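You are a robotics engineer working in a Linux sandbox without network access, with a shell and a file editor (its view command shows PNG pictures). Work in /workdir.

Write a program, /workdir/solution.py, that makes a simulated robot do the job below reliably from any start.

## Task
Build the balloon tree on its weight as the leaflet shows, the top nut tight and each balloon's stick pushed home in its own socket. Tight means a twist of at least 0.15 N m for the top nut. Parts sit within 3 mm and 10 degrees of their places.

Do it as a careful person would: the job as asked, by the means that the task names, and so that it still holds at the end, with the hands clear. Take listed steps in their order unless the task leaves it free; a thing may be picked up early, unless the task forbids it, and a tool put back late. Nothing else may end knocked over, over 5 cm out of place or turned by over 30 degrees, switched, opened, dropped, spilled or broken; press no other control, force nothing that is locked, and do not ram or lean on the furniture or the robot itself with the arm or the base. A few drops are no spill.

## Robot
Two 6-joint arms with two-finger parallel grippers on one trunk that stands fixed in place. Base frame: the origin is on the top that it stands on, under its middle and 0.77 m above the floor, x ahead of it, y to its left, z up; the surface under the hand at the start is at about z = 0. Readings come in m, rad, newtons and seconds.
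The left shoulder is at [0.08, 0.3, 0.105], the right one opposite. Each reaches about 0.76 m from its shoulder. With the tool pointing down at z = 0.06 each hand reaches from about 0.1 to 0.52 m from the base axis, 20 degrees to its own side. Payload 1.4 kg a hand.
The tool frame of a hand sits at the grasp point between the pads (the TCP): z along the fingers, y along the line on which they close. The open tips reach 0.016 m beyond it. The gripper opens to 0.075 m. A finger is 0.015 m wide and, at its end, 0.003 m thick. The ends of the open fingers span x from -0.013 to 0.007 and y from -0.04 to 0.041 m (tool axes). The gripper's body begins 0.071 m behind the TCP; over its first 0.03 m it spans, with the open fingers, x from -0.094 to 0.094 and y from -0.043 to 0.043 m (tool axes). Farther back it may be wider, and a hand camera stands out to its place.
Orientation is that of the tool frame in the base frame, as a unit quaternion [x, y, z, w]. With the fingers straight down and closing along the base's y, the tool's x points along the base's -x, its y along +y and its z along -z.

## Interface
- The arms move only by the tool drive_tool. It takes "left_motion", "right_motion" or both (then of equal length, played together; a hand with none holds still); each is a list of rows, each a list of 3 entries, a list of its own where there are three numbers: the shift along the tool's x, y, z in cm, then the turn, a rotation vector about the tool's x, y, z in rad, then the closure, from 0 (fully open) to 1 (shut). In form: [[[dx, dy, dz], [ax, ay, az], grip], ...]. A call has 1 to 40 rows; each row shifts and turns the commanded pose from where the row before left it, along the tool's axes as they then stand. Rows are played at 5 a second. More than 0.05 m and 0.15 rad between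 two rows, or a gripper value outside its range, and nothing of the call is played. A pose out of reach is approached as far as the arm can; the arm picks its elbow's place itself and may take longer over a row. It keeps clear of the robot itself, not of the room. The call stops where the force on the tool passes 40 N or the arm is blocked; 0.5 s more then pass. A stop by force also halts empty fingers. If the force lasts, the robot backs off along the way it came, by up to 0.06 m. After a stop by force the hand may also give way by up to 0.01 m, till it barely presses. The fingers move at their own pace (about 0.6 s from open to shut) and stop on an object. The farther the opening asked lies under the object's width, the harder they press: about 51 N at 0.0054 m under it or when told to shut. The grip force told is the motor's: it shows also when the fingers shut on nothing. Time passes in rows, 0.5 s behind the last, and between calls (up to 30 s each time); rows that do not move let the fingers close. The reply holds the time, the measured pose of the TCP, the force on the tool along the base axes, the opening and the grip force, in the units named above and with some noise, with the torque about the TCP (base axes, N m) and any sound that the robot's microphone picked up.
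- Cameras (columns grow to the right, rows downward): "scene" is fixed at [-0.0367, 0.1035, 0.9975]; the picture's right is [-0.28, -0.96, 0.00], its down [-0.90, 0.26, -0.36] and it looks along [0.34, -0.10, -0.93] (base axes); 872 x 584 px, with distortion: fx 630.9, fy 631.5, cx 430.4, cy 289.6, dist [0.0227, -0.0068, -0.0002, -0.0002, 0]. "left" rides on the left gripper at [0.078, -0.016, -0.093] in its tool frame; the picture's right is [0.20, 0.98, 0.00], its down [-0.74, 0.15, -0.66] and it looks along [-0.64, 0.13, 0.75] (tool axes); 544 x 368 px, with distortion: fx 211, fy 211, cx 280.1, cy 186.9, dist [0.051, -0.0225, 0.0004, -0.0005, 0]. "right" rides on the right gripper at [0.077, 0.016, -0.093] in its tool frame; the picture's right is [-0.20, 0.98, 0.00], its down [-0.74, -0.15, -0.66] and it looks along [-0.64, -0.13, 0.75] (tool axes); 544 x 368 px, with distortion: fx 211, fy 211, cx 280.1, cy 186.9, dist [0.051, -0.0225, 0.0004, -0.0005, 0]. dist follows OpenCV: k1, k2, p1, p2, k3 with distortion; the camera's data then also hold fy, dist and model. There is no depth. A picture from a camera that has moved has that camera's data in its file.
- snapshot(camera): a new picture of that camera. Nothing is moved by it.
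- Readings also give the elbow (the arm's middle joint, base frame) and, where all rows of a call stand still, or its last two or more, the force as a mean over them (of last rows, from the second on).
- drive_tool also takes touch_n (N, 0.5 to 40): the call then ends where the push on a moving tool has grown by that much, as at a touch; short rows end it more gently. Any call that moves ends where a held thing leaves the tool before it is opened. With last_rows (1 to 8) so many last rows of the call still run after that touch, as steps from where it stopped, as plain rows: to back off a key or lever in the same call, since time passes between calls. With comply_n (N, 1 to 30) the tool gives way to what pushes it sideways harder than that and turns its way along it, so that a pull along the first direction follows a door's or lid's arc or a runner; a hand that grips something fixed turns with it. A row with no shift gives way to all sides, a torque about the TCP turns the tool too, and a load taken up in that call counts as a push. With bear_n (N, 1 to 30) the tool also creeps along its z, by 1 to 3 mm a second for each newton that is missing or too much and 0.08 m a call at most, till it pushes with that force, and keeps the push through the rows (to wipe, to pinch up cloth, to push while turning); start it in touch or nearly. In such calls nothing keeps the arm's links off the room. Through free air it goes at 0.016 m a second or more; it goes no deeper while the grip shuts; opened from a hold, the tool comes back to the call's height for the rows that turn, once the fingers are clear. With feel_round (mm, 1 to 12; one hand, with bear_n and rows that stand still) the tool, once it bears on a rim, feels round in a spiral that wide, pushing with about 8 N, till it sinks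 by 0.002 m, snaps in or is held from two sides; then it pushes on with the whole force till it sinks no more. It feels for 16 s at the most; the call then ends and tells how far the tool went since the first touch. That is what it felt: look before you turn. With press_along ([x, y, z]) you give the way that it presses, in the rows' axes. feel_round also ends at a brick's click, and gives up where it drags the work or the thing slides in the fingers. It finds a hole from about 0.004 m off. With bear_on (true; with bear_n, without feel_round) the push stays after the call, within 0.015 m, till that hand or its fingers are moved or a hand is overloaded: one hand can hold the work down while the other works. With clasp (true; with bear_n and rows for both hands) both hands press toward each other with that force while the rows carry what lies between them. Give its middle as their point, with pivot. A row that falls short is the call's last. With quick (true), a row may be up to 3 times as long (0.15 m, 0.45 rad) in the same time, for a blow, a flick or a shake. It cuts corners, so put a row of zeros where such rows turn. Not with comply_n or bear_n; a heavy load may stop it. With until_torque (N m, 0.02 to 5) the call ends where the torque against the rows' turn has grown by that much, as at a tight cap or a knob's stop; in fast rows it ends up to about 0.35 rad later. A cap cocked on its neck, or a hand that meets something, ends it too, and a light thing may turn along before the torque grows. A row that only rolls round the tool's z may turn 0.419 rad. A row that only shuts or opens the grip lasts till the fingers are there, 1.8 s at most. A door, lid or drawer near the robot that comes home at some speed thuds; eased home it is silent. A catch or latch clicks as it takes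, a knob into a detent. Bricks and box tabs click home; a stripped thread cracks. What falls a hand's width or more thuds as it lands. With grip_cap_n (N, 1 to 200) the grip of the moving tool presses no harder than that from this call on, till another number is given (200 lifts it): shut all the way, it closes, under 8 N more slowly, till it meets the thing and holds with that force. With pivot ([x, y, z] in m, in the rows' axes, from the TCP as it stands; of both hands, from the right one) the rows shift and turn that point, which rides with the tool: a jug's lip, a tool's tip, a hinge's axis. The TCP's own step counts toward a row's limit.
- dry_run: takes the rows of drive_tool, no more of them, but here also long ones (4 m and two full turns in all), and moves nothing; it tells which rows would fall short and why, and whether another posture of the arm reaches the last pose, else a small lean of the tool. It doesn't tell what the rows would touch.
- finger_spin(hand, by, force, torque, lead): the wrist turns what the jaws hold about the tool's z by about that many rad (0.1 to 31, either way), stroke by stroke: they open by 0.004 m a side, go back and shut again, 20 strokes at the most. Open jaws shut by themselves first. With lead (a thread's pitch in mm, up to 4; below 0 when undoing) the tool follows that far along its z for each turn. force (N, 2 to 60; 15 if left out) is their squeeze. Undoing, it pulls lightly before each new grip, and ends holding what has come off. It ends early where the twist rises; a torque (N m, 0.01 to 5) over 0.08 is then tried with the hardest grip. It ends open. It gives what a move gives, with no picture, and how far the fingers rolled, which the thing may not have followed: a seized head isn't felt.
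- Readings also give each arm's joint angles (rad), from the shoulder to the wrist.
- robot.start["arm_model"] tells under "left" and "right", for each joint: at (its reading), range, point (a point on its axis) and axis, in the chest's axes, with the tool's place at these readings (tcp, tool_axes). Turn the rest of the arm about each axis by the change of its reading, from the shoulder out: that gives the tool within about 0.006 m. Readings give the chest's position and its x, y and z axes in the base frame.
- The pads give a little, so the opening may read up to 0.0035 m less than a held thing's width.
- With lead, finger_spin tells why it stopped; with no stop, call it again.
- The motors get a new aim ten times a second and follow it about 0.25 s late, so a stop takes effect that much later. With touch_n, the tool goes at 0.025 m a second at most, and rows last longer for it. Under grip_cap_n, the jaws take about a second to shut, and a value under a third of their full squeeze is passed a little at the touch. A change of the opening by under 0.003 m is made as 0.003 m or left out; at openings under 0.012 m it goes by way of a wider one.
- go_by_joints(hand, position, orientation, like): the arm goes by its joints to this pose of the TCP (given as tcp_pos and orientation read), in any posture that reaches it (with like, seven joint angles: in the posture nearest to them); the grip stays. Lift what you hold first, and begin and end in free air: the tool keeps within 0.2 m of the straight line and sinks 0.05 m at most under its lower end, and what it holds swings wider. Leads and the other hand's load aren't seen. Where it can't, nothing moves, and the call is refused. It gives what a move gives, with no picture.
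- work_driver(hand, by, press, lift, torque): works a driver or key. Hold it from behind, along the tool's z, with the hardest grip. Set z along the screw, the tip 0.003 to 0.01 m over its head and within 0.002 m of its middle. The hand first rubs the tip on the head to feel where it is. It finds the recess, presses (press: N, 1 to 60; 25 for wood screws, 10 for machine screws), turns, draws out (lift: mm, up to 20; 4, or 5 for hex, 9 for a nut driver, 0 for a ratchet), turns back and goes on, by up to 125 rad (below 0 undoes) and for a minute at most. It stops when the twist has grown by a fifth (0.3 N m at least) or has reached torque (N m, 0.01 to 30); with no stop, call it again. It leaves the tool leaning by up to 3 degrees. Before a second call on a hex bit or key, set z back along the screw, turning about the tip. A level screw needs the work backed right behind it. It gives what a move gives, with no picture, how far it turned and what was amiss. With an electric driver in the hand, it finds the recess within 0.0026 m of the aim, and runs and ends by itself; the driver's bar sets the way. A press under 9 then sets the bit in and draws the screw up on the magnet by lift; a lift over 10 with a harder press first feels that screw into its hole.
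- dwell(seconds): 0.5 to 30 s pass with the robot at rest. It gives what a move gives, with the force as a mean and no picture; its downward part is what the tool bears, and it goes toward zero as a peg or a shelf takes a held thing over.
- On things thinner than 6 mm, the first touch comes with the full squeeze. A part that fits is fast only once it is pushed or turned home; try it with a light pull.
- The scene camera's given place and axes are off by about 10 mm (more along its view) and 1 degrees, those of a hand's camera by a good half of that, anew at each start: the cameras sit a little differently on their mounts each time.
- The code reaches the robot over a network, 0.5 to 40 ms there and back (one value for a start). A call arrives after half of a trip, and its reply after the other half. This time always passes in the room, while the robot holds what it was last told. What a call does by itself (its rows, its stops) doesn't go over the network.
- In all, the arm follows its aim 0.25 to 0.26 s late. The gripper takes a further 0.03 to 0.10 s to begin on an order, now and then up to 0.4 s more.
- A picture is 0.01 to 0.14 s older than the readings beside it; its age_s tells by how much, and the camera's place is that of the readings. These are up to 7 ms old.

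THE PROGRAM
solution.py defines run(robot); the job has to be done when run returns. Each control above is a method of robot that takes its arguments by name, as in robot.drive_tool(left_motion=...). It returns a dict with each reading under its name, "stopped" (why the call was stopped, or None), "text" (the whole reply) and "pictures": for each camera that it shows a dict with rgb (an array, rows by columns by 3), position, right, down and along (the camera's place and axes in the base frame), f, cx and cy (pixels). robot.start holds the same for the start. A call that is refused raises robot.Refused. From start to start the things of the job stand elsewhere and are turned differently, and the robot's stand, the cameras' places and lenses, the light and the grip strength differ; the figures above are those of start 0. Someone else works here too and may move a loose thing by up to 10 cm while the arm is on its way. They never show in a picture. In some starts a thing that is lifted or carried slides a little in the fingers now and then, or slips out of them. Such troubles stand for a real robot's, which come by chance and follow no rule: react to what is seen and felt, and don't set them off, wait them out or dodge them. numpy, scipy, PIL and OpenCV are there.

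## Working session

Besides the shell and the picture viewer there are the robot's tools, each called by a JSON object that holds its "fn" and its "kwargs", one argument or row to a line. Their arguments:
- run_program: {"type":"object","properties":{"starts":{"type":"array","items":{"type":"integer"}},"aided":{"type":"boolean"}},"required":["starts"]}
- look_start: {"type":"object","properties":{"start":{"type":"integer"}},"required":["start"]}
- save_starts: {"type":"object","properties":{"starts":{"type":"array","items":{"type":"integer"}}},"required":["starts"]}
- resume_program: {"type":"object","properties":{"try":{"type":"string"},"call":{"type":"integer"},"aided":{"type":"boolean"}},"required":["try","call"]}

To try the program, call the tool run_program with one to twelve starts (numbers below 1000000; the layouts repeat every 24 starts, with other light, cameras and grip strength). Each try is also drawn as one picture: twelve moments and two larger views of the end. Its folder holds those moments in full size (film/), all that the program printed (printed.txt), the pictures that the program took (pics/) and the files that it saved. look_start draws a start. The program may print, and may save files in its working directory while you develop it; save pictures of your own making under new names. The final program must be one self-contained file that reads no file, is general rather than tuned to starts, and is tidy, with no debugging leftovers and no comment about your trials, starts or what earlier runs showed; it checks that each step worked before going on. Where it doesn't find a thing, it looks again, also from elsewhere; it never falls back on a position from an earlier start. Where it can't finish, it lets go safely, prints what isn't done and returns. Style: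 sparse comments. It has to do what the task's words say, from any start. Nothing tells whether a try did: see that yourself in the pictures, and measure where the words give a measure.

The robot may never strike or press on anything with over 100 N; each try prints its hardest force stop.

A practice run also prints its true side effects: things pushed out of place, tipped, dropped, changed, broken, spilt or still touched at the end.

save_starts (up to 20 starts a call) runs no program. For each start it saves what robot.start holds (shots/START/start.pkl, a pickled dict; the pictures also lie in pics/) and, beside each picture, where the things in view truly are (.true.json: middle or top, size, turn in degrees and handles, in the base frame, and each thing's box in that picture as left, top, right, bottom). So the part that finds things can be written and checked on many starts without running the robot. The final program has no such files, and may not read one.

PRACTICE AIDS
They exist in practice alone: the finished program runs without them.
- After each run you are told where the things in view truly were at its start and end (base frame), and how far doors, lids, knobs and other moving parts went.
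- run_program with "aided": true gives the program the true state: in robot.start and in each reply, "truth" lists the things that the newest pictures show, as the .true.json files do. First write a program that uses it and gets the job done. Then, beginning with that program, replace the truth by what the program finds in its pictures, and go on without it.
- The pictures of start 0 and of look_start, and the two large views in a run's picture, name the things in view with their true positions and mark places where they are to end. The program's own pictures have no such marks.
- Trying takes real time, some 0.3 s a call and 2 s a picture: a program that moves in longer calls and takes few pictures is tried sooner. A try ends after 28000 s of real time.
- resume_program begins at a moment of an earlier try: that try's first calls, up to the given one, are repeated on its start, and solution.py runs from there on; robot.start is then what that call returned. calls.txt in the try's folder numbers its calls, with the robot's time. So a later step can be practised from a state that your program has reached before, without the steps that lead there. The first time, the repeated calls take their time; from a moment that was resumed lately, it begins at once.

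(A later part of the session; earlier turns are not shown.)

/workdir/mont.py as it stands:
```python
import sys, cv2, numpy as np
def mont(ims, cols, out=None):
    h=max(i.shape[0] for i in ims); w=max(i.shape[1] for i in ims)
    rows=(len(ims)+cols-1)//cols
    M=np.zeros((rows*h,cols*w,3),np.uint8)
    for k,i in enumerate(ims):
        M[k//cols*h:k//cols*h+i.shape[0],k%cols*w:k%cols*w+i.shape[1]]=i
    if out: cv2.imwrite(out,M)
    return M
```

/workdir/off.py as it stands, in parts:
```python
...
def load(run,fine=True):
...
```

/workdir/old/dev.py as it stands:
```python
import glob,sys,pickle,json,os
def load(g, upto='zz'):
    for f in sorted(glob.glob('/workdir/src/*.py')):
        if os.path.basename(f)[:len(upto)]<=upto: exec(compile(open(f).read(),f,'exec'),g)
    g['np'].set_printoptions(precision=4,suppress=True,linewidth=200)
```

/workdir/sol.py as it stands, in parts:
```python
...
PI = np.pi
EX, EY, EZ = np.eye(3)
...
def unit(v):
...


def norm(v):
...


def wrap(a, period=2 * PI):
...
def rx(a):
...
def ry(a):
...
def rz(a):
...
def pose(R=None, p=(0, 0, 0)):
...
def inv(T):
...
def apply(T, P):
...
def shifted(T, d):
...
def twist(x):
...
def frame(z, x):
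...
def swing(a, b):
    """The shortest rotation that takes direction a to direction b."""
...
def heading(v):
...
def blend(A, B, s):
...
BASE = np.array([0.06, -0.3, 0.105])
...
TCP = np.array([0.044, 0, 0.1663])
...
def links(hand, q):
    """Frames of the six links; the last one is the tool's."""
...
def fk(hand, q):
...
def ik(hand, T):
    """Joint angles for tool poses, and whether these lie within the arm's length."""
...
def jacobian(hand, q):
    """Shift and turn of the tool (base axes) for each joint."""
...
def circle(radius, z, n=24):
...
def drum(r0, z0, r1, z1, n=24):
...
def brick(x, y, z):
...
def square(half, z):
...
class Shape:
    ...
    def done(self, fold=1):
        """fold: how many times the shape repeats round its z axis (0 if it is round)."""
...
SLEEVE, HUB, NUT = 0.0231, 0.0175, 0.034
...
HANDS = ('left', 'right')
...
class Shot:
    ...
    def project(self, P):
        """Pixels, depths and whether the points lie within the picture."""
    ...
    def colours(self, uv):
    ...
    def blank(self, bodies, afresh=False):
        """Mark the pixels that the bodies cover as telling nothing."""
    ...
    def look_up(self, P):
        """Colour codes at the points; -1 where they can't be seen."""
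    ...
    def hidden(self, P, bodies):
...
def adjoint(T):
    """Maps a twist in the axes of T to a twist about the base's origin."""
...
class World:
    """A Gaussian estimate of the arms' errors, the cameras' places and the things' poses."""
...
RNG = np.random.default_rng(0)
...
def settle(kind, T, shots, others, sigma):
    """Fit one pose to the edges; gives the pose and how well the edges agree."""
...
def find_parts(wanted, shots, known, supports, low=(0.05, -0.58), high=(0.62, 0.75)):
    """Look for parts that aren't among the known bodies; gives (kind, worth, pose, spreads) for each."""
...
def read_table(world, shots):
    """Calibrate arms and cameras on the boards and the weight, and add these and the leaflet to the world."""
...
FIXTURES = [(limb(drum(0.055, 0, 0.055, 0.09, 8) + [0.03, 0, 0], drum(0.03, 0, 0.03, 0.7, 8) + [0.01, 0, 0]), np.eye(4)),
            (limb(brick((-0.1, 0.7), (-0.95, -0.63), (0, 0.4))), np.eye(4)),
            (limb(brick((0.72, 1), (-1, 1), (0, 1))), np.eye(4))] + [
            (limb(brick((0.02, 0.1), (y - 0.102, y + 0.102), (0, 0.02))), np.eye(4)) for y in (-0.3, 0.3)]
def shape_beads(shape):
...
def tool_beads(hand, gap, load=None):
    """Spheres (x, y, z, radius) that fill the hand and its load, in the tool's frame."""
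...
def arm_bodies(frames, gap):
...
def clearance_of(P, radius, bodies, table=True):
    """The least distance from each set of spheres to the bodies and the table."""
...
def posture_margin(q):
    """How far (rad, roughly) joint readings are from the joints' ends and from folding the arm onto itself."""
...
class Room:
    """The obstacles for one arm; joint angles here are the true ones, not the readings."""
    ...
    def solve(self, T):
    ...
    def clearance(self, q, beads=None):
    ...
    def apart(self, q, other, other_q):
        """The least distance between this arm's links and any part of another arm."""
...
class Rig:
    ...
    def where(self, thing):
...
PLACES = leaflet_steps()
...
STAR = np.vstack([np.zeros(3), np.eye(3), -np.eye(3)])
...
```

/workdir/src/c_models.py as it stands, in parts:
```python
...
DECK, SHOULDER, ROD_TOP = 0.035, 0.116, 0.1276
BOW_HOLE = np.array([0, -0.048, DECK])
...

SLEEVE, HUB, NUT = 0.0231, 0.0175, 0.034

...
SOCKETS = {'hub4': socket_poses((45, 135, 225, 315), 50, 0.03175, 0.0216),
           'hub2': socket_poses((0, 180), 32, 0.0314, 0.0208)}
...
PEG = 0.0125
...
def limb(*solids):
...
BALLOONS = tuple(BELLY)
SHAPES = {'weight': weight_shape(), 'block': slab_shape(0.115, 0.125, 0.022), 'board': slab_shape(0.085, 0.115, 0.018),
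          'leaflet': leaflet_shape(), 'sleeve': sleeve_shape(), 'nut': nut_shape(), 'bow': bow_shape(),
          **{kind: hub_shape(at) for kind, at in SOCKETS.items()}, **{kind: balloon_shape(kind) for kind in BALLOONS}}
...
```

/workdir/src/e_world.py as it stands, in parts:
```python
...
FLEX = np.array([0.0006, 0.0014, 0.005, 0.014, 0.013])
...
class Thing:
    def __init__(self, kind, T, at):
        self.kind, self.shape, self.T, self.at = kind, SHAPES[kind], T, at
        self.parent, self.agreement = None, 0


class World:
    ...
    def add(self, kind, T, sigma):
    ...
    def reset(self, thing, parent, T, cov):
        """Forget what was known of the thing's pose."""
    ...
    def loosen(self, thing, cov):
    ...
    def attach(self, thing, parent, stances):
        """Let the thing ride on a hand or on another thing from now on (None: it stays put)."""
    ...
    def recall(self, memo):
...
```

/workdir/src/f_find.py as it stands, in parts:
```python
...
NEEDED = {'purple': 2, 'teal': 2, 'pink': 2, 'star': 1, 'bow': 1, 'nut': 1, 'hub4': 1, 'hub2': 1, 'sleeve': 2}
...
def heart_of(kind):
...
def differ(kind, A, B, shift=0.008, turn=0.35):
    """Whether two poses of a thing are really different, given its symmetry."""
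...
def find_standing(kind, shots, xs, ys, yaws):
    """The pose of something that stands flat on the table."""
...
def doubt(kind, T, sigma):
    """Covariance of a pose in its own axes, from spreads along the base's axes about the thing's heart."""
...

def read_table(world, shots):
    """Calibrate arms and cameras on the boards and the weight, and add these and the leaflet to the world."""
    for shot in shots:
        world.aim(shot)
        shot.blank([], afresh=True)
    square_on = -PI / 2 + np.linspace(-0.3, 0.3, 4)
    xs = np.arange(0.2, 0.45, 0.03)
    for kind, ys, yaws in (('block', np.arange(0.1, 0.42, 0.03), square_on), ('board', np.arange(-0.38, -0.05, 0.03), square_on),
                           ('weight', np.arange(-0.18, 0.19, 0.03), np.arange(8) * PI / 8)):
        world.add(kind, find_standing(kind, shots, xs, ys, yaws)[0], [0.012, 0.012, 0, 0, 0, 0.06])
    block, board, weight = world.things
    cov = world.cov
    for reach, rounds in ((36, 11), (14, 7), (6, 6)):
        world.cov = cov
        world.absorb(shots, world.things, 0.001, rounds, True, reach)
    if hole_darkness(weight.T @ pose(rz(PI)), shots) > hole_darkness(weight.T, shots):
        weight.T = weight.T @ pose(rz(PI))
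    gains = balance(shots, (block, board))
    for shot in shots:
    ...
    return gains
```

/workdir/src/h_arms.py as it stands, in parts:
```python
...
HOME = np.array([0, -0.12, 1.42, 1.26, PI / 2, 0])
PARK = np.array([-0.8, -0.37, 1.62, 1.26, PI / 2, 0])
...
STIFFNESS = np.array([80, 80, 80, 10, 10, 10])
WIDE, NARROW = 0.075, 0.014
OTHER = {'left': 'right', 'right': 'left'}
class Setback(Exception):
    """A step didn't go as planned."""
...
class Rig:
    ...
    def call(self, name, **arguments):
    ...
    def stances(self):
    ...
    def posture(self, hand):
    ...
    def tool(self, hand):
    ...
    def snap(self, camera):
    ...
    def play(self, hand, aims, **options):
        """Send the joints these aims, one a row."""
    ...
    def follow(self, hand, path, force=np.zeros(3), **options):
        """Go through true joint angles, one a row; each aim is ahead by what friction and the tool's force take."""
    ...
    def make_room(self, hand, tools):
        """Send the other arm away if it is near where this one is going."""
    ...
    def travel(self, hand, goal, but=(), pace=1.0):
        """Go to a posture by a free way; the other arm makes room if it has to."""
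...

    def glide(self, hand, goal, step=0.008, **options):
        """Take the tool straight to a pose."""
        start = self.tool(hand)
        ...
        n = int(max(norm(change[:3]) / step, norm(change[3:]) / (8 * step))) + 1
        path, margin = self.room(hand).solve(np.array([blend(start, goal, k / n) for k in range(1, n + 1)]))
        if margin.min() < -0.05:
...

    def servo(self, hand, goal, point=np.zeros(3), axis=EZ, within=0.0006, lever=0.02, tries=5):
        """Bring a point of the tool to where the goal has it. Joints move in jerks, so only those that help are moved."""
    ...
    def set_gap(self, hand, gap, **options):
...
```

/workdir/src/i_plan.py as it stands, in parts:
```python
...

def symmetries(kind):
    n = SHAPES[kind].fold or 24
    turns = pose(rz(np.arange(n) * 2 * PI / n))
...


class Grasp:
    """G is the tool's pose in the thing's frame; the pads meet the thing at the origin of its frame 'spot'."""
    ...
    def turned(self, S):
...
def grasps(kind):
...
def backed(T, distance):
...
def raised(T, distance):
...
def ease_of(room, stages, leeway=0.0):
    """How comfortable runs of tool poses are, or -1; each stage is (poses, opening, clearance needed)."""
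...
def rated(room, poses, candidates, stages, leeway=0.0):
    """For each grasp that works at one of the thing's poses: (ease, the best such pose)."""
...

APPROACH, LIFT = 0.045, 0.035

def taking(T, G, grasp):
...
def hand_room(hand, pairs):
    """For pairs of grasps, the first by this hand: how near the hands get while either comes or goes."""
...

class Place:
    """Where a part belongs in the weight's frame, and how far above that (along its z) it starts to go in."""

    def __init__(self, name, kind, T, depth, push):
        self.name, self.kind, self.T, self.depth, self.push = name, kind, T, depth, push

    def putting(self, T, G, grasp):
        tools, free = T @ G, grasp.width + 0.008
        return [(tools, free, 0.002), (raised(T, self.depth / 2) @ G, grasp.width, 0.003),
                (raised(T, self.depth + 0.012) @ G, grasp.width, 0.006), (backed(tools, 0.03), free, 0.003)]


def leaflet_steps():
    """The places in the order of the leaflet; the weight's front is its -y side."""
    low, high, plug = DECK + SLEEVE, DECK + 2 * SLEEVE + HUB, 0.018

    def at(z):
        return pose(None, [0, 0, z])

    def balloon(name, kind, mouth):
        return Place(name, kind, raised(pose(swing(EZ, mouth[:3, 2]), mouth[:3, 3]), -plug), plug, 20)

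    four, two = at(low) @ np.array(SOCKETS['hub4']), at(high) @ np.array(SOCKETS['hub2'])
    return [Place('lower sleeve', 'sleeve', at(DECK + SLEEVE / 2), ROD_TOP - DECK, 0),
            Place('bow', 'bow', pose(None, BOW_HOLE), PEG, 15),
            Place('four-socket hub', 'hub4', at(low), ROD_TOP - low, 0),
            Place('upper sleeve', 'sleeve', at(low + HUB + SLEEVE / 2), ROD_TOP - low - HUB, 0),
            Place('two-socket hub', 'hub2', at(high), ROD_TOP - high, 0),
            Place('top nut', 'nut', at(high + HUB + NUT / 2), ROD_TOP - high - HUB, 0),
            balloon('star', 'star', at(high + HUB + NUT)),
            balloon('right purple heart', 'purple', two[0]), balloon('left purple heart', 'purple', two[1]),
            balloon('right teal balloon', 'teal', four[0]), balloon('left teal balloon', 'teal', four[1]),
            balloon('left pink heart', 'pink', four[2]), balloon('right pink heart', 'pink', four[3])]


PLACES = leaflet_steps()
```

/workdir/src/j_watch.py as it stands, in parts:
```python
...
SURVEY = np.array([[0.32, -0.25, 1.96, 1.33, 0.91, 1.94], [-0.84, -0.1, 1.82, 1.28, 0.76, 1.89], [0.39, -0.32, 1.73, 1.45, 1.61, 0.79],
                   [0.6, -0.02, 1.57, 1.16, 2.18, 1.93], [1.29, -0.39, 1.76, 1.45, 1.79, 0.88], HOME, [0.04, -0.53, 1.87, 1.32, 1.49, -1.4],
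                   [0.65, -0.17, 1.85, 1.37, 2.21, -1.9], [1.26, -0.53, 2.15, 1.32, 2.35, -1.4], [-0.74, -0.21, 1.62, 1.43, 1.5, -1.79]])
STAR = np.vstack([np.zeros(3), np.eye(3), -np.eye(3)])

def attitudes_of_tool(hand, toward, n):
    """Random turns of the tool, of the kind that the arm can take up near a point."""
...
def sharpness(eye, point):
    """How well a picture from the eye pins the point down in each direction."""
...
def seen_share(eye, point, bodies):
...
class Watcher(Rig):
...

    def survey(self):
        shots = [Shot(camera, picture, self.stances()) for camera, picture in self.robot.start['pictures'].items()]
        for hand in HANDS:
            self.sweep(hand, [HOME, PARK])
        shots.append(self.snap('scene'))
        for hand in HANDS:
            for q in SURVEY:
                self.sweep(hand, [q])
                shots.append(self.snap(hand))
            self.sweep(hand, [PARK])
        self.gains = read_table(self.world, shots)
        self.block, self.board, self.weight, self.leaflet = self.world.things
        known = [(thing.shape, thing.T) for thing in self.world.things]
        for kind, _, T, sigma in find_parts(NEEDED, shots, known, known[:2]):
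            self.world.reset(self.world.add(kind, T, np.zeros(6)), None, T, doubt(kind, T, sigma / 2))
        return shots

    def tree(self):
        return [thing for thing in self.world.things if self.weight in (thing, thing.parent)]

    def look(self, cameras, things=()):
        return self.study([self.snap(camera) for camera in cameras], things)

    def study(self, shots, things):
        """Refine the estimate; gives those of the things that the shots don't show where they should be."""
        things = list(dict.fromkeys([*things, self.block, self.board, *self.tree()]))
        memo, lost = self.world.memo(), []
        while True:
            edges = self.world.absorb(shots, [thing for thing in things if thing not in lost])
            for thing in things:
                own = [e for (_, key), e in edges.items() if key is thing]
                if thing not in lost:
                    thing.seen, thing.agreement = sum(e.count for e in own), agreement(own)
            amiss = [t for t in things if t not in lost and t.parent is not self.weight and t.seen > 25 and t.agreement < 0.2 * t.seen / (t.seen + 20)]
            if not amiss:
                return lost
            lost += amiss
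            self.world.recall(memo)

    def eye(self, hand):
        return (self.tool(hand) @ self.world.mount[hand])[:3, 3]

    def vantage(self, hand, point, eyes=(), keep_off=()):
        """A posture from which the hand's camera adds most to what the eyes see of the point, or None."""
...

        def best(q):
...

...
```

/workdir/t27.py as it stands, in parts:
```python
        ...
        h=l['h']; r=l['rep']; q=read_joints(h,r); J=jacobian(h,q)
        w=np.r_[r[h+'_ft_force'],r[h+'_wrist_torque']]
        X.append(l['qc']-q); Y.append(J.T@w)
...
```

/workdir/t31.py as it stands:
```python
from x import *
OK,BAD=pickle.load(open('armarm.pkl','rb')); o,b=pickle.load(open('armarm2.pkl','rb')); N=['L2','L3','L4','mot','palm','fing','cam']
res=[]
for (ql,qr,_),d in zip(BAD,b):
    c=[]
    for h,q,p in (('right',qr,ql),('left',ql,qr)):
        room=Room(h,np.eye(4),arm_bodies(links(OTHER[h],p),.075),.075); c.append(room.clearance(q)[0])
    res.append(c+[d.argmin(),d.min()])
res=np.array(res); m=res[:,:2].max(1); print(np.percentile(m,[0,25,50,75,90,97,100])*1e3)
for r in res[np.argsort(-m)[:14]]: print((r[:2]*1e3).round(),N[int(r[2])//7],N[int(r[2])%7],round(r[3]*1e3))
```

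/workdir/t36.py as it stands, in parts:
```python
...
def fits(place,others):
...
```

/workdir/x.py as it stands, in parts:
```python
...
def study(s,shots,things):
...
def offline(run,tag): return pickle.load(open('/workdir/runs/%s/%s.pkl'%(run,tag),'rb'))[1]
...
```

```bash
cd /workdir && cat > t37.py <<'E'
from t36 import *
F={}
for k,place in enumerate(PLACES):
    pre=PLACES[:k] if k<7 else PLACES[:7] if k<9 else PLACES[:9]
    full=[p for p in (PLACES[:k] if k<7 else PLACES[:9] if k<9 else PLACES) if p is not place]
    for name,o in (('first',pre),('last',full)):
        f=fits(place,o); f=[f[i] for i in RNG.permutation(len(f))[:160]]; F[k,name]=np.array([x[1] for x in f])[:,[0,2,3]],np.array([x[0].name=='body' for x in f])
def marg(h,T):
    q,ok=ik(h,T); return np.where(ok,posture_margin(q),-1)
grid=brick(np.arange(.16,.37,.02),np.arange(-.08,.081,.02),np.radians(np.arange(0,360,15)))
W=pose(rz(grid[:,2]),grid*[1,1,0]); R={}
for key,(T,body) in F.items():
    if key[1]=='last' and key[0]<9: R[key]=R[key[0],'first']; continue
    out=np.zeros((len(W),2))
    for i in range(0,len(W),200):
        for j,h in enumerate(HANDS): out[i:i+200,j]=np.sort(marg(h,W[i:i+200,None,None]@T).min(-1),-1)[:,-2]
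    R[key]=out
nut=np.array([[marg(h,pose(rz(heading(w[:3,3]-[.06,y,0]))@ry(PI)@rz(np.linspace(-1.5,1.5,5)),w[:3,3]+[0,0,.146])).min() for h,y in zip(HANDS,(.3,-.3))] for w in W])
pickle.dump((grid,R,nut),open('wpose.pkl','wb'))
E
time python t37.py; cat > t38.py <<'E'
from x import *
grid,R,nut=pickle.load(open('wpose.pkl','rb'))
for mode in ('last','first'):
    M=np.array([R[k,mode].max(1) for k in range(13)]).T; s=np.minimum(M.min(1),nut.max(1)+.05); print(mode,(s>.1).sum(),(s>.15).sum(),(s>.2).sum())
    for i in np.argsort(-s)[:10]: print(grid[i,:2],int(np.degrees(grid[i,2])),M[i].round(2),nut[i].round(2),''.join('LR'[R[k,mode][i].argmax()] for k in range(13)))
    print('by yaw',[(int(round(np.degrees(y))),round(s[grid[:,2]==y].max(),2)) for y in np.unique(grid[:,2])])
E
python t38.py | sed 's/np.float64//g'
```

```text
last 250 27 0
[0.2  0.06] 29 [0.43 0.33 0.55 0.59 0.7  0.68 0.3  0.37 0.49 0.24 0.23 0.36 0.17] [ 0.12 -0.12] RRRRRRRRRLLRR
[0.2  0.06] 210 [0.43 0.26 0.55 0.59 0.7  0.71 0.21 0.45 0.37 0.37 0.19 0.22 0.23] [ 0.12 -0.12] RLRRRRLRRRRLL
[ 0.2  -0.06] 150 [0.43 0.33 0.55 0.59 0.7  0.71 0.3  0.49 0.33 0.23 0.24 0.17 0.36] [-0.12  0.12] LLLLLLLLLRRLL
[ 0.2  -0.06] 330 [0.43 0.26 0.55 0.59 0.7  0.68 0.21 0.37 0.49 0.19 0.37 0.23 0.22] [-0.12  0.12] LRLLLLRLLLLRR
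[0.18 0.06] 210 [0.43 0.24 0.56 0.56 0.67 0.68 0.24 0.45 0.39 0.32 0.25 0.16 0.17] [ 0.12 -0.09] RLRRRRLRRRRLL
[ 0.18 -0.06] 330 [0.43 0.24 0.56 0.56 0.67 0.69 0.17 0.4  0.45 0.25 0.32 0.17 0.16] [-0.09  0.12] LRLLLLLLLLLRR
[0.18 0.06] 29 [0.43 0.35 0.56 0.56 0.67 0.69 0.23 0.39 0.45 0.16 0.19 0.31 0.23] [ 0.12 -0.09] RRRRRRRRRLLRR
[ 0.18 -0.06] 150 [0.43 0.35 0.56 0.56 0.67 0.69 0.27 0.44 0.35 0.19 0.16 0.23 0.31] [-0.09  0.12] LLLLLLLLLRRLL
[0.16 0.04] 29 [0.36 0.36 0.54 0.52 0.65 0.63 0.17 0.39 0.35 0.16 0.24 0.3  0.28] [ 0.12 -0.  ] RRRRRRRRRLLRR
[ 0.16 -0.04] 150 [0.36 0.36 0.54 0.52 0.65 0.65 0.17 0.34 0.25 0.24 0.16 0.28 0.3 ] [-0.    0.12] LLLLLLLLLRRLL
by yaw [(0, (0.14)), (15, (0.16)), (30, (0.17)), (45, (0.05)), (60, (0.08)), (75, (0.07)), (90, (0.04)), (105, (0.07)), (120, (0.08)), (135, (0.05)), (150, (0.17)), (165, (0.16)), (180, (0.14)), (195, (0.16)), (210, (0.17)), (225, (0.05)), (240, (0.09)), (255, (0.06)), (270, (0.05)), (285, (0.06)), (300, (0.09)), (315, (0.05)), (330, (0.17)), (345, (0.16))]
first 885 244 0
[ 0.16 -0.08] 300 [0.28 0.27 0.55 0.52 0.75 0.65 0.3  0.18 0.44 0.61 0.45 0.26 0.29] [-0.16  0.13] LRLLLLLLLLLRL
[0.18 0.08] 90 [0.31 0.38 0.56 0.55 0.78 0.68 0.3  0.25 0.43 0.61 0.44 0.29 0.28] [ 0.13 -0.19] RLRRRRRRRRRLR
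[0.18 0.08] 270 [0.31 0.38 0.56 0.55 0.78 0.72 0.3  0.42 0.21 0.3  0.19 0.62 0.45] [ 0.13 -0.19] RLRRRRRRLLRRR
[0.18 0.08] 225 [0.37 0.25 0.52 0.64 0.79 0.66 0.3  0.47 0.29 0.38 0.68 0.19 0.2 ] [ 0.13 -0.19] RLRRRRRRRRRLL
[ 0.18 -0.08] 90 [0.31 0.38 0.56 0.55 0.78 0.61 0.3  0.43 0.24 0.44 0.61 0.28 0.29] [-0.19  0.13] LRLLLLLLLLLLR
[ 0.18 -0.08] 135 [0.37 0.37 0.52 0.64 0.79 0.67 0.3  0.55 0.19 0.21 0.19 0.67 0.37] [-0.19  0.13] LRLLLLLLLRRLL
[ 0.18 -0.08] 315 [0.37 0.25 0.52 0.64 0.79 0.7  0.3  0.29 0.52 0.68 0.38 0.2  0.19] [-0.19  0.13] LRLLLLLLLLLRR
[0.18 0.08] 45 [0.37 0.37 0.52 0.64 0.79 0.67 0.3  0.29 0.54 0.19 0.21 0.37 0.67] [ 0.13 -0.19] RLRRRRRRRLLRR
[0.16 0.06] 225 [0.31 0.27 0.53 0.64 0.71 0.65 0.3  0.42 0.29 0.38 0.65 0.19 0.24] [ 0.13 -0.06] RRRRRRRRRRRLL
[0.16 0.06] 270 [0.22 0.39 0.5  0.53 0.67 0.71 0.3  0.4  0.18 0.39 0.44 0.56 0.42] [ 0.13 -0.06] RLRRRRRRLLRRL
by yaw [(0, (0.18)), (15, (0.18)), (30, (0.17)), (45, (0.18)), (60, (0.17)), (75, (0.18)), (90, (0.18)), (105, (0.18)), (120, (0.17)), (135, (0.18)), (150, (0.17)), (165, (0.18)), (180, (0.18)), (195, (0.18)), (210, (0.17)), (225, (0.18)), (240, (0.17)), (255, (0.18)), (270, (0.18)), (285, (0.18)), (300, (0.18)), (315, (0.18)), (330, (0.17)), (345, (0.18))]
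real	0m35.326s
user	0m53.851s
sys	0m0.429s
```

```bash
cd /workdir && ls t3*.py && grep -l "ring" t2*.py t3*.py; cat t33.py | head -40
```

```text
t30.py
t31.py
t32.py
t33.py
t34.py
t35.py
t36.py
t37.py
t38.py
from off import *
R=[]
for run in ['010_start%d'%s for s in (0,1,2,3,6,7)]:
    D=pickle.load(open('runs/%s/data.pkl'%run,'rb')); prev={}
    for l in D['log']:
        h=l['h']; q=read_joints(h,l['rep']); d=l['qc']-l['before']
        moved=np.abs(q-prev.get(h,q)); prev[h]=q
        R.append(np.r_[l['qc']-q,d,gravity_torque(h,q),l['tag']=='go',int(run[-1]),h=='left',moved])
R=np.array(R)
for j in range(6):
    for mode in (1,0):
        i=(R[:,18]==mode)&(np.abs(R[:,6+j])>(.05 if mode else 1e-4))&(R[:,21+j]>.001); s=np.sign(R[i,6+j]); g=R[i,12+j]
        A=np.c_[s,s*np.abs(g),np.ones(i.sum()),g]; c=np.linalg.lstsq(A,R[i,j],rcond=1e-4)[0]
        print(j,'go' if mode else 'st',i.sum(),(c*1e3).round(2),'res %.1f'%(1e3*np.std(R[i,j]-A@c)),'g',g.min().round(1),g.max().round(1),end=' | ')
        if mode: print([round(1e3*np.mean((R[i,j]*s)[(R[i,19]==k)&(R[i,20]==l)]),1).item() for k in (0,1,2,3,6,7) for l in (0,1)])
        else: print()
```

```bash
cd /workdir && for f in t29 t30 t31 t32; do echo "== $f"; grep -c nut $f.py; done; cat $(grep -l nut t29.py t30.py t31.py t32.py | tail -1) | cut -c1-260
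```

```text
== t29
0
== t30
0
== t31
0
== t32
2
from x import *
from mont import mont
job=offline('022_start21','hub2'); t=[t for t in job.world.things if t.kind=='nut'][0]; ims=[]
print({k:v for k,v in shot_of('022_start21',281,'right').items() if k!='rgb'})
for n in (281,284,286,288):
    p=shot_of('022_start21',n,'right'); C=camera_pose(p); tool=C@inv(World.__new__(World).__class__ and job.world.mount['right'])
    s=Shot('right',p,None); 
    # nominal mount from start
    import json; p0=shot_of('012_start21',0,'right'); st=pickle.load(open('shots/21/start.pkl','rb'))
    m0=inv(pose(Rotation.from_quat(st['right_orientation']).as_matrix(),st['right_tcp_pos']))@camera_pose(st['pictures']['right'])
    q=ik('right',C@inv(m0))[0]; s.stance={'right':Stance('right',q,np.zeros(6),.014),'left':Stance('left',PARK,np.zeros(6),.014)}; job.world.aim(s)
    T,a=settle('nut',t.T,[s],[],[.002,.002,.001,.01,.01,.05]); e=1 if (s.C[:3,3]-T[:3,3])@T[:3,2]>0 else -1
    g=np.linspace(-.015,.015,300); P=np.stack(np.meshgrid(g,g,[e*NUT/2]),-1)[:,:,0]; im=(s.colours(s.project(apply(T,P.reshape(-1,3)))[0]).reshape(300,300,3)[...,::-1]**.6*255).astype(np.uint8).copy()
    for r in (32,42,127): cv2.circle(im,(150,150),r,(0,255,0),1)
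    ims.append(im); print(e,a)
mont(ims,4,'v/a.png')
```

```bash
cd /workdir && cat > t39.py <<'E'
from x import *
from off import load_old,load
from mont import mont
rows=[]
def faces(T,shots,tag):
    for s in shots:
        for e in (1,-1):
            c=apply(T,[0,0,e*NUT/2]); v=s.C[:3,3]-c; cos=unit(v)@T[:3,2]*e
            if cos>.4 and norm(v)<.3 and s.camera!='scene' and s.look_up(c+.006*STAR).min()>=0:
                T2,a=settle('nut',T,[s],[],[.001,.001,.001,.02,.02,.02])
                if a<.25: continue
                g=np.linspace(-.013,.013,53); P=np.stack(np.meshgrid(g,g,[e*NUT/2]),-1)[:,:,0]
                rows.append((tag,e,cos,norm(v),s.colours(s.project(apply(T2,P.reshape(-1,3)))[0]).reshape(53,53,3)))
for run in ['010_start%d'%k for k in (0,1,2,3,6,7)]+['009_start2','009_start3','009_start4','007_start23','007_start5','007_start8','007_start9']:
    start,shots=(load if run>'010' else load_old)(run); w=World(start)
    if run<'010': shots=[s for s in shots if s.stance and s.tag!='shown'][:45]
    try:
        read_table(w,shots); known=[(t.shape,t.T) for t in w.things]; f=find_parts({'nut':1},shots,known,known[:2])
    except Exception as e: print(run,e); continue
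    for s in shots: s.blank([],afresh=True)
    n=len(rows)
    if f: faces(f[0][2],shots,run[2]+run[9:])
    print(run,f and (f[0][1].round(2),f[0][2][:3,2]),len(rows)-n,flush=True)
pickle.dump(rows,open('nutfaces.pkl','wb'))
E
time python t39.py; python - <<'E'
import pickle,cv2,numpy as np; from mont import mont
rows=pickle.load(open('/workdir/nutfaces.pkl','rb')); ims=[]; cnt={}
for tag,e,cos,d,im in sorted(rows,key=lambda r:(r[0],r[3])):
    cnt[tag,e]=cnt.get((tag,e),0)+1
    if cnt[tag,e]>4: continue
    im=cv2.resize((im[...,::-1].clip(0,1)**.7*255).astype(np.uint8),(130,130),interpolation=cv2.INTER_CUBIC); cv2.putText(im,'%s %d %.1f %.0f'%(tag,e,cos,d*100),(1,10),0,.38,(0,255,255)); ims.append(im)
mont(ims,12,'/workdir/v/a.png')
E
```

```text
010_start0 (np.float64(1.55), array([-0.9996, -0.028 ,  0.0073])) 0
010_start1 (np.float64(1.55), array([0.4554, 0.8903, 0.    ])) 0
010_start2 (np.float64(1.38), array([-0.2919, -0.9565,  0.0011])) 0
010_start3 (np.float64(1.7), array([ 0.9964, -0.0838, -0.0088])) 0
010_start6 (np.float64(1.28), array([-0.0003, -0.0042,  1.    ])) 2
010_start7 (np.float64(1.34), array([-0.427 , -0.9043,  0.0025])) 0
009_start2 (np.float64(1.31), array([-0.3007, -0.9537, -0.0085])) 5
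009_start3 (np.float64(1.47), array([ 0.9937, -0.1121, -0.0058])) 4
009_start4 (np.float64(1.09), array([ 0.9972, -0.0742,  0.0011])) 0
007_start23 (np.float64(1.29), array([ 0.7739, -0.6332,  0.0092])) 1
007_start5 (np.float64(1.51), array([ 0.0136, -0.006 ,  0.9999])) 9
007_start8 (np.float64(1.46), array([-0.9968, -0.0787, -0.0118])) 0
007_start9 (np.float64(1.43), array([ 0.8827, -0.4699, -0.0078])) 1
real	1m4.307s
user	1m4.025s
sys	0m0.380s
```

View /workdir/v/a.png

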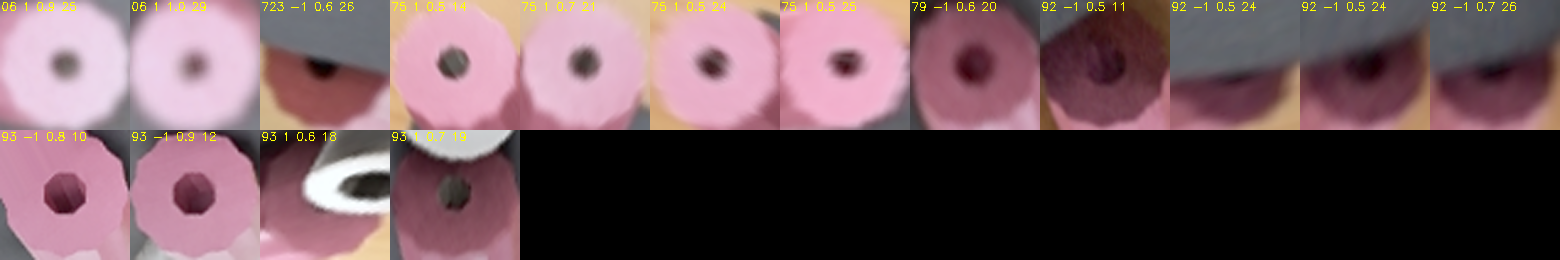

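```bash
cd /workdir && python - <<'E'
import pickle,numpy as np
rows=pickle.load(open('nutfaces.pkl','rb')); g=np.linspace(-13,13,53); r=np.hypot(*np.meshgrid(g,g))
for tag,e,cos,d,im in rows:
    c=im[r<2].mean(0); f=np.median(im[(r>6)&(r<10)],0); red=lambda c:(c[0]-c[1])/(c[0]+c[1]+.04)
    print(tag,e,'%.1f %.2f core %.2f face %.2f dark %.2f'%(cos,d,red(c),red(f),c.sum()/f.sum()),end=' | ')
E
```

```text
06 1 0.9 0.25 core 0.09 face 0.09 dark 0.38 | 06 1 1.0 0.29 core 0.17 face 0.10 dark 0.44 | 92 -1 0.7 0.30 core 0.07 face 0.17 dark 0.72 | 92 -1 0.5 0.24 core 0.00 face 0.03 dark 0.93 | 92 -1 0.7 0.26 core 0.10 face 0.21 dark 0.47 | 92 -1 0.5 0.24 core 0.38 face 0.26 dark 0.18 | 92 -1 0.5 0.11 core 0.47 face 0.40 dark 0.63 | 93 1 0.6 0.18 core -0.01 face 0.25 dark 2.67 | 93 1 0.7 0.19 core 0.06 face 0.33 dark 0.40 | 93 -1 0.8 0.10 core 0.44 face 0.23 dark 0.28 | 93 -1 0.9 0.12 core 0.44 face 0.23 dark 0.27 | 723 -1 0.6 0.26 core 0.09 face 0.22 dark 0.29 | 75 1 0.9 0.28 core 0.19 face 0.19 dark 0.20 | 75 1 0.6 0.28 core 0.19 face 0.18 dark 0.51 | 75 1 0.8 0.28 core 0.15 face 0.19 dark 0.28 | 75 1 0.5 0.26 core 0.26 face 0.17 dark 0.33 | 75 1 0.5 0.24 core 0.26 face 0.19 dark 0.24 | 75 1 0.5 0.25 core 0.37 face 0.21 dark 0.21 | 75 1 0.5 0.26 core 0.18 face 0.19 dark 0.27 | 75 1 0.5 0.14 core 0.06 face 0.19 dark 0.32 | 75 1 0.7 0.21 core 0.15 face 0.15 dark 0.23 | 79 -1 0.6 0.20 core 0.52 face 0.33 dark 0.28 | 
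```

```bash
cd /workdir && python - <<'E'
p='src/c_models.py'; s=open(p).read()
s=s.replace("SLEEVE, HUB, NUT = 0.0231, 0.0175, 0.034","SLEEVE, HUB, NUT = 0.0233, 0.0177, 0.034")
open(p,'w').write(s)

p='src/e_world.py'; s=open(p).read()
s=s.replace("self.parent, self.agreement = None, 0","self.parent, self.seen, self.agreement, self.sure = None, 0, 0, False")
open(p,'w').write(s)

p='src/f_find.py'; s=open(p).read()
s=s.replace('''def read_table(''','''def socket_side(T, shots, bodies):
    """Positive if the nut's socket is on the +z end of the pose: its hole is grey inside, the threaded one dark red."""
    vote = 0
    for shot in shots:
        end = np.sign((shot.C[:3, 3] - T[:3, 3]) @ T[:3, 2])
        z = end * NUT / 2
        core, face = (apply(T, np.vstack([circle(r, z, 12) for r in radii])) for radii in ((0.0007, 0.0016), (0.0065, 0.009)))
        sight = shot.C[:3, 3] - core.mean(0)
        worth = end * unit(sight) @ T[:3, 2] * (0.15 / max(norm(sight), 0.12)) ** 3
        if worth > 0.25 and shot.project(face)[2].all() and not shot.hidden(np.vstack([core, face[:12]]), shot.bodies + bodies).any():
            (r0, g0, _), (r1, g1, _) = (np.median(shot.colours(shot.project(P)[0]), 0) for P in (core, face))
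            vote += end * worth * np.clip(0.85 - (r0 - g0) / (r0 + g0 + 0.04) * (r1 + g1 + 0.04) / max(r1 - g1, 0.03), -0.6, 0.6)
    return vote


def changed(before, after):
    """Whether something besides the robot has moved between two pictures of the scene camera."""
    a, b = (cv2.GaussianBlur(shot.rgb * shot.gain, (0, 0), 1.5) for shot in (before, after))
    robot = cv2.dilate(((before.codes < 0) | (after.codes < 0)).astype(np.uint8), np.ones((45, 45)))
    moved = (np.abs(a - b * a.mean() / b.mean()).max(2) > 0.12) & (robot == 0)
    return ndimage.binary_opening(moved, np.ones((4, 4))).sum() > 40


def read_table(''')
open(p,'w').write(s)

p='src/i_plan.py'; s=open(p).read()
s=s[:s.index('class Place:')]+'''class Place:
    """Where a part belongs in the weight's frame, and how far above that (along its z) it starts to go in."""

    def __init__(self, step, name, kind, T, depth, host=None, rest=0.0):
        self.step, self.name, self.kind, self.T, self.depth, self.host, self.rest = step, name, kind, T, depth, host, rest
        self.body = SHAPES[kind], T

    def putting(self, T, G, grasp):
        tools, free = raised(T, self.rest) @ G, grasp.width + 0.008
        return [(tools, free, 0.002), (raised(T, (self.rest + self.depth) / 2) @ G, grasp.width, 0.003),
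                (raised(T, self.depth + HOVER) @ G, grasp.width, 0.006), (backed(tools, 0.03), free, 0.003)]

    def access(self, filled, n=70):
        """Some ways for a hand to put the part here when those places are filled: (grasp, pose) pairs."""
        bodies, found = [(SHAPES['weight'], np.eye(4))] + [place.body for place in filled], []
        pairs = [(grasp, self.T @ S) for grasp in grasps(self.kind) for S in symmetries(self.kind)]
        for width in {grasp.width for grasp in grasps(self.kind)}:
            group = [pair for pair in pairs if pair[0].width == width]
            group = [group[k] for k in RNG.permutation(len(group))[:900]]
            T, G, fit = np.array([T for _, T in group]), np.array([g.G for g, _ in group]), np.arange(len(group))
            for tools, gap, need in self.putting(T, G, group[0][0]):
                B = tool_beads('left', gap)
                fit = fit[clearance_of(apply(tools[fit], B[:, :3]), B[:, 3], bodies) > need] if len(fit) else fit
            found += [group[k] for k in fit[:n]]
        return found


def leaflet_steps():
    """The places in the order of the leaflet; the weight's front is its -y side."""
    low, high, plug = DECK + SLEEVE, DECK + 2 * SLEEVE + HUB, 0.018

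    def on_rod(step, name, kind, bottom, rest=0.0):
        T = pose(None, [0, 0, bottom - SHAPES[kind].corners[:, 2].min()])
        return Place(step, name, kind, T, ROD_TOP - bottom, rest=rest)

    def balloon(step, name, kind, host, k):
        mouth = host.T @ SOCKETS[host.kind][k]
        return Place(step, name, kind, raised(pose(swing(EZ, mouth[:3, 2]), mouth[:3, 3]), -plug), plug, host)

    four, two = on_rod(3, 'four-socket hub', 'hub4', low), on_rod(5, 'two-socket hub', 'hub2', high)
    return [on_rod(2, 'lower sleeve', 'sleeve', DECK), Place(2, 'bow', 'bow', pose(None, BOW_HOLE), PEG), four,
            on_rod(4, 'upper sleeve', 'sleeve', low + HUB), two, on_rod(6, 'top nut', 'nut', high + HUB, 0.0072),
            Place(7, 'star', 'star', pose(None, [0, 0, high + HUB + NUT - plug]), plug),
            balloon(7, 'right purple heart', 'purple', two, 0), balloon(7, 'left purple heart', 'purple', two, 1),
            balloon(8, 'right teal balloon', 'teal', four, 0), balloon(8, 'left teal balloon', 'teal', four, 1),
            balloon(8, 'left pink heart', 'pink', four, 2), balloon(8, 'right pink heart', 'pink', four, 3)]


PLACES = leaflet_steps()
TOP_NUT = PLACES[5]
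'''
s=s.replace("APPROACH, LIFT = 0.045, 0.035","APPROACH, LIFT, HOVER = 0.045, 0.035, 0.012")
s=s.replace("def symmetries(kind):\n    n = SHAPES[kind].fold or 24","def symmetries(kind, any_spin=False):\n    n = 16 if any_spin else SHAPES[kind].fold or 24")
open(p,'w').write(s)

p='src/j_watch.py'; s=open(p).read()
a=s.index('    def survey(self):'); b=s.index('    def study(self')
s=s[:a]+'''    def survey(self):
        for hand in HANDS:
            self.sweep(hand, [HOME, PARK])
        scene = self.snap('scene')
        for _ in range(3):
            shots = [scene]
            for hand in HANDS:
                for q in SURVEY:
                    self.sweep(hand, [q])
                    shots.append(self.snap(hand))
                self.sweep(hand, [PARK])
            scene = self.snap('scene')
            if not changed(shots[0], scene):
                break
        self.gains = read_table(self.world, shots)
        self.block, self.board, self.weight, self.leaflet = self.world.things
        self.gather(shots)

    def parts(self, kinds=NEEDED):
        return [thing for thing in self.world.things if thing.kind in kinds]

    def tree(self):
        return [thing for thing in self.world.things if self.weight in (thing, thing.parent)]

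    def missing(self):
        return {kind: n - len(self.parts([kind])) for kind, n in NEEDED.items() if len(self.parts([kind])) < n}

    def gather(self, shots, wanted=None, **region):
        """Add those of the missing parts to the world that the shots show."""
        known, found = self.bodies(HANDS), []
        for kind, _, T, sigma in find_parts(wanted or self.missing(), shots, known, known[:2], **region):
            found.append(self.world.add(kind, T, np.zeros(6)))
            self.world.reset(found[-1], None, T, doubt(kind, T, sigma / 2))
            found[-1].sure = kind in BALLOONS and T[2, 2] > 0.95
        return found

    def lose(self, thing):
        self.world.things.remove(thing)

    def look(self, cameras, things=()):
        lost = self.study([self.snap(camera) for camera in cameras], things)
        if self.weight in lost:
            raise Setback('the weight is not where it was')
        return lost

'''+s[b:]
a=s.index('    def vantage(self')
s=s[:a]+'''    def vantage(self, hand, point, eyes=(), keep_off=(), facing=None):
        """A posture from which the hand's camera adds most to what the eyes see of the point, or None."""
        n, mount, here = 4000, self.world.mount[hand], self.posture(hand)
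        room, bodies = self.room(hand, gap=NARROW), self.bodies((hand,))
        room.bodies += keep_off
        known = sum(sharpness(eye, point) for eye in eyes) + np.eye(3)

        def best(q):
            C = room.tool(q) @ mount
            x, y, z = apply(inv(C), point[None])[:, 0].T
            ok = (np.abs(x) < 0.75 * z) & (-y > 0.1 * z) & (-y < 0.6 * z) & (z > 0.1) & (room.margin(q) > 0.15) & (q[:, 0] < 1.9)
            ok[ok] = room.clearance(q[ok]) > 0.018
            q, places = q[ok], C[ok, :3, 3]
            blur = np.log(np.trace(np.linalg.inv(known + sharpness(places, point)), axis1=1, axis2=2))
            cost = blur + np.minimum(norm(q - here), 0.1) + 0.06 * norm(q - here)
            targets = np.broadcast_to(point, places.shape)
            if facing is not None:
                along = unit(places - point) @ facing
                cost = cost - 3 * np.log(np.minimum(np.abs(along) / norm(facing), 0.8) + 0.05)
                targets = point + np.sign(along)[:, None] * facing
            return q[sorted(np.argsort(cost)[:30], key=lambda i: cost[i] - 2 * seen_share(places[i], targets[i], bodies))[:6]]

        ray = unit(np.c_[RNG.uniform(-0.7, 0.7, n), RNG.uniform(-0.55, -0.15, n), np.ones(n)])
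        spot = apply(mount, ray * RNG.uniform(0.13, 0.38, (n, 1)))
        R = attitudes_of_tool(hand, point, n)
        q, margin = room.solve(pose(R, point - (R @ spot[..., None])[..., 0]))
        q = best(np.vstack([here, q[margin > 0.15]]))
        for spread in (0.15, 0.07):
            q = best(np.vstack([q, np.repeat(q, 60, 0) + RNG.normal(size=(60 * len(q), 6)) * spread * [0.5, 1, 1, 1, 1, 2]]))
        return q[0] if len(q) else None

    def observe(self, hand, point, *arguments, **options):
        """Bring the hand's camera to a vantage, if there is one."""
        q = self.vantage(hand, point, *arguments, **options)
        if q is not None:
            if self.arms[hand].gap > NARROW + 0.004:
                self.set_gap(hand, NARROW)
            self.travel(hand, q)
        return q is not None

    def close_up(self, point, shots, facing=None):
        """One more shot of a point, by the nearer hand if it can."""
        for hand in HANDS[::1 if point[1] > 0 else -1]:
            if not self.held(hand) and self.observe(hand, point, [shot.C[:3, 3] for shot in shots], facing=facing):
                return [self.snap(hand)]
        return []

    def examine(self, thing):
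        """Look at a loose part from close by, and fit it afresh."""
        point, shots = apply(thing.T, heart_of(thing.kind)), []
        for _ in range(2):
            shots += self.close_up(point, shots)
        self.study(shots, [])
        self.lose(thing)
        found = self.gather(shots + [self.snap('scene')], {thing.kind: 1}, low=point - 0.1, high=point + 0.1)
        if not found:
            raise Setback('the %s is not where it was' % thing.kind)
        thing = found[0]
        self.study(shots, found)
        for _ in range(4 if thing.kind == 'nut' else 0):
            vote = socket_side(thing.T, shots, self.bodies((*HANDS, thing)))
            if vote < 0:
                self.world.reset(thing, None, thing.T @ pose(rx(PI)), self.world.cov[thing.at, thing.at].diagonal() * np.eye(6))
            if abs(vote) > 0.25:
                break
            shots = self.close_up(thing.T[:3, 3], shots, thing.T[:3, 2] * NUT / 2) + shots
            self.study(shots[:1], found)
        thing.sure = True

    def tour(self):
        """Shots of the whole table, taken with heed to what stands on it."""
        shots = []
        for hand in HANDS:
            self.travel(hand, PARK)
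        for hand in HANDS:
            for q in SURVEY:
                if self.room(hand).clearance(q)[0] > 0.03:
                    self.travel(hand, q)
                    shots.append(self.snap(hand))
            self.travel(hand, PARK)
        return shots + [self.snap('scene')]

    def find_weight(self):
        """Make sure of where the weight stands; tells whether it has moved."""
        weight = self.weight
        before = weight.T
        for attempt in range(3):
            shots = self.tour() if attempt == 2 else [self.snap(camera) for camera in ('scene', *HANDS)]
            if weight in self.study(shots, []) or weight.seen < 40:
                near = np.linspace(-0.12, 0.12, 9)
                T = find_standing('weight', shots, before[0, 3] + near, before[1, 3] + near, heading(before[:3, 0]) + 4 * near)[0]
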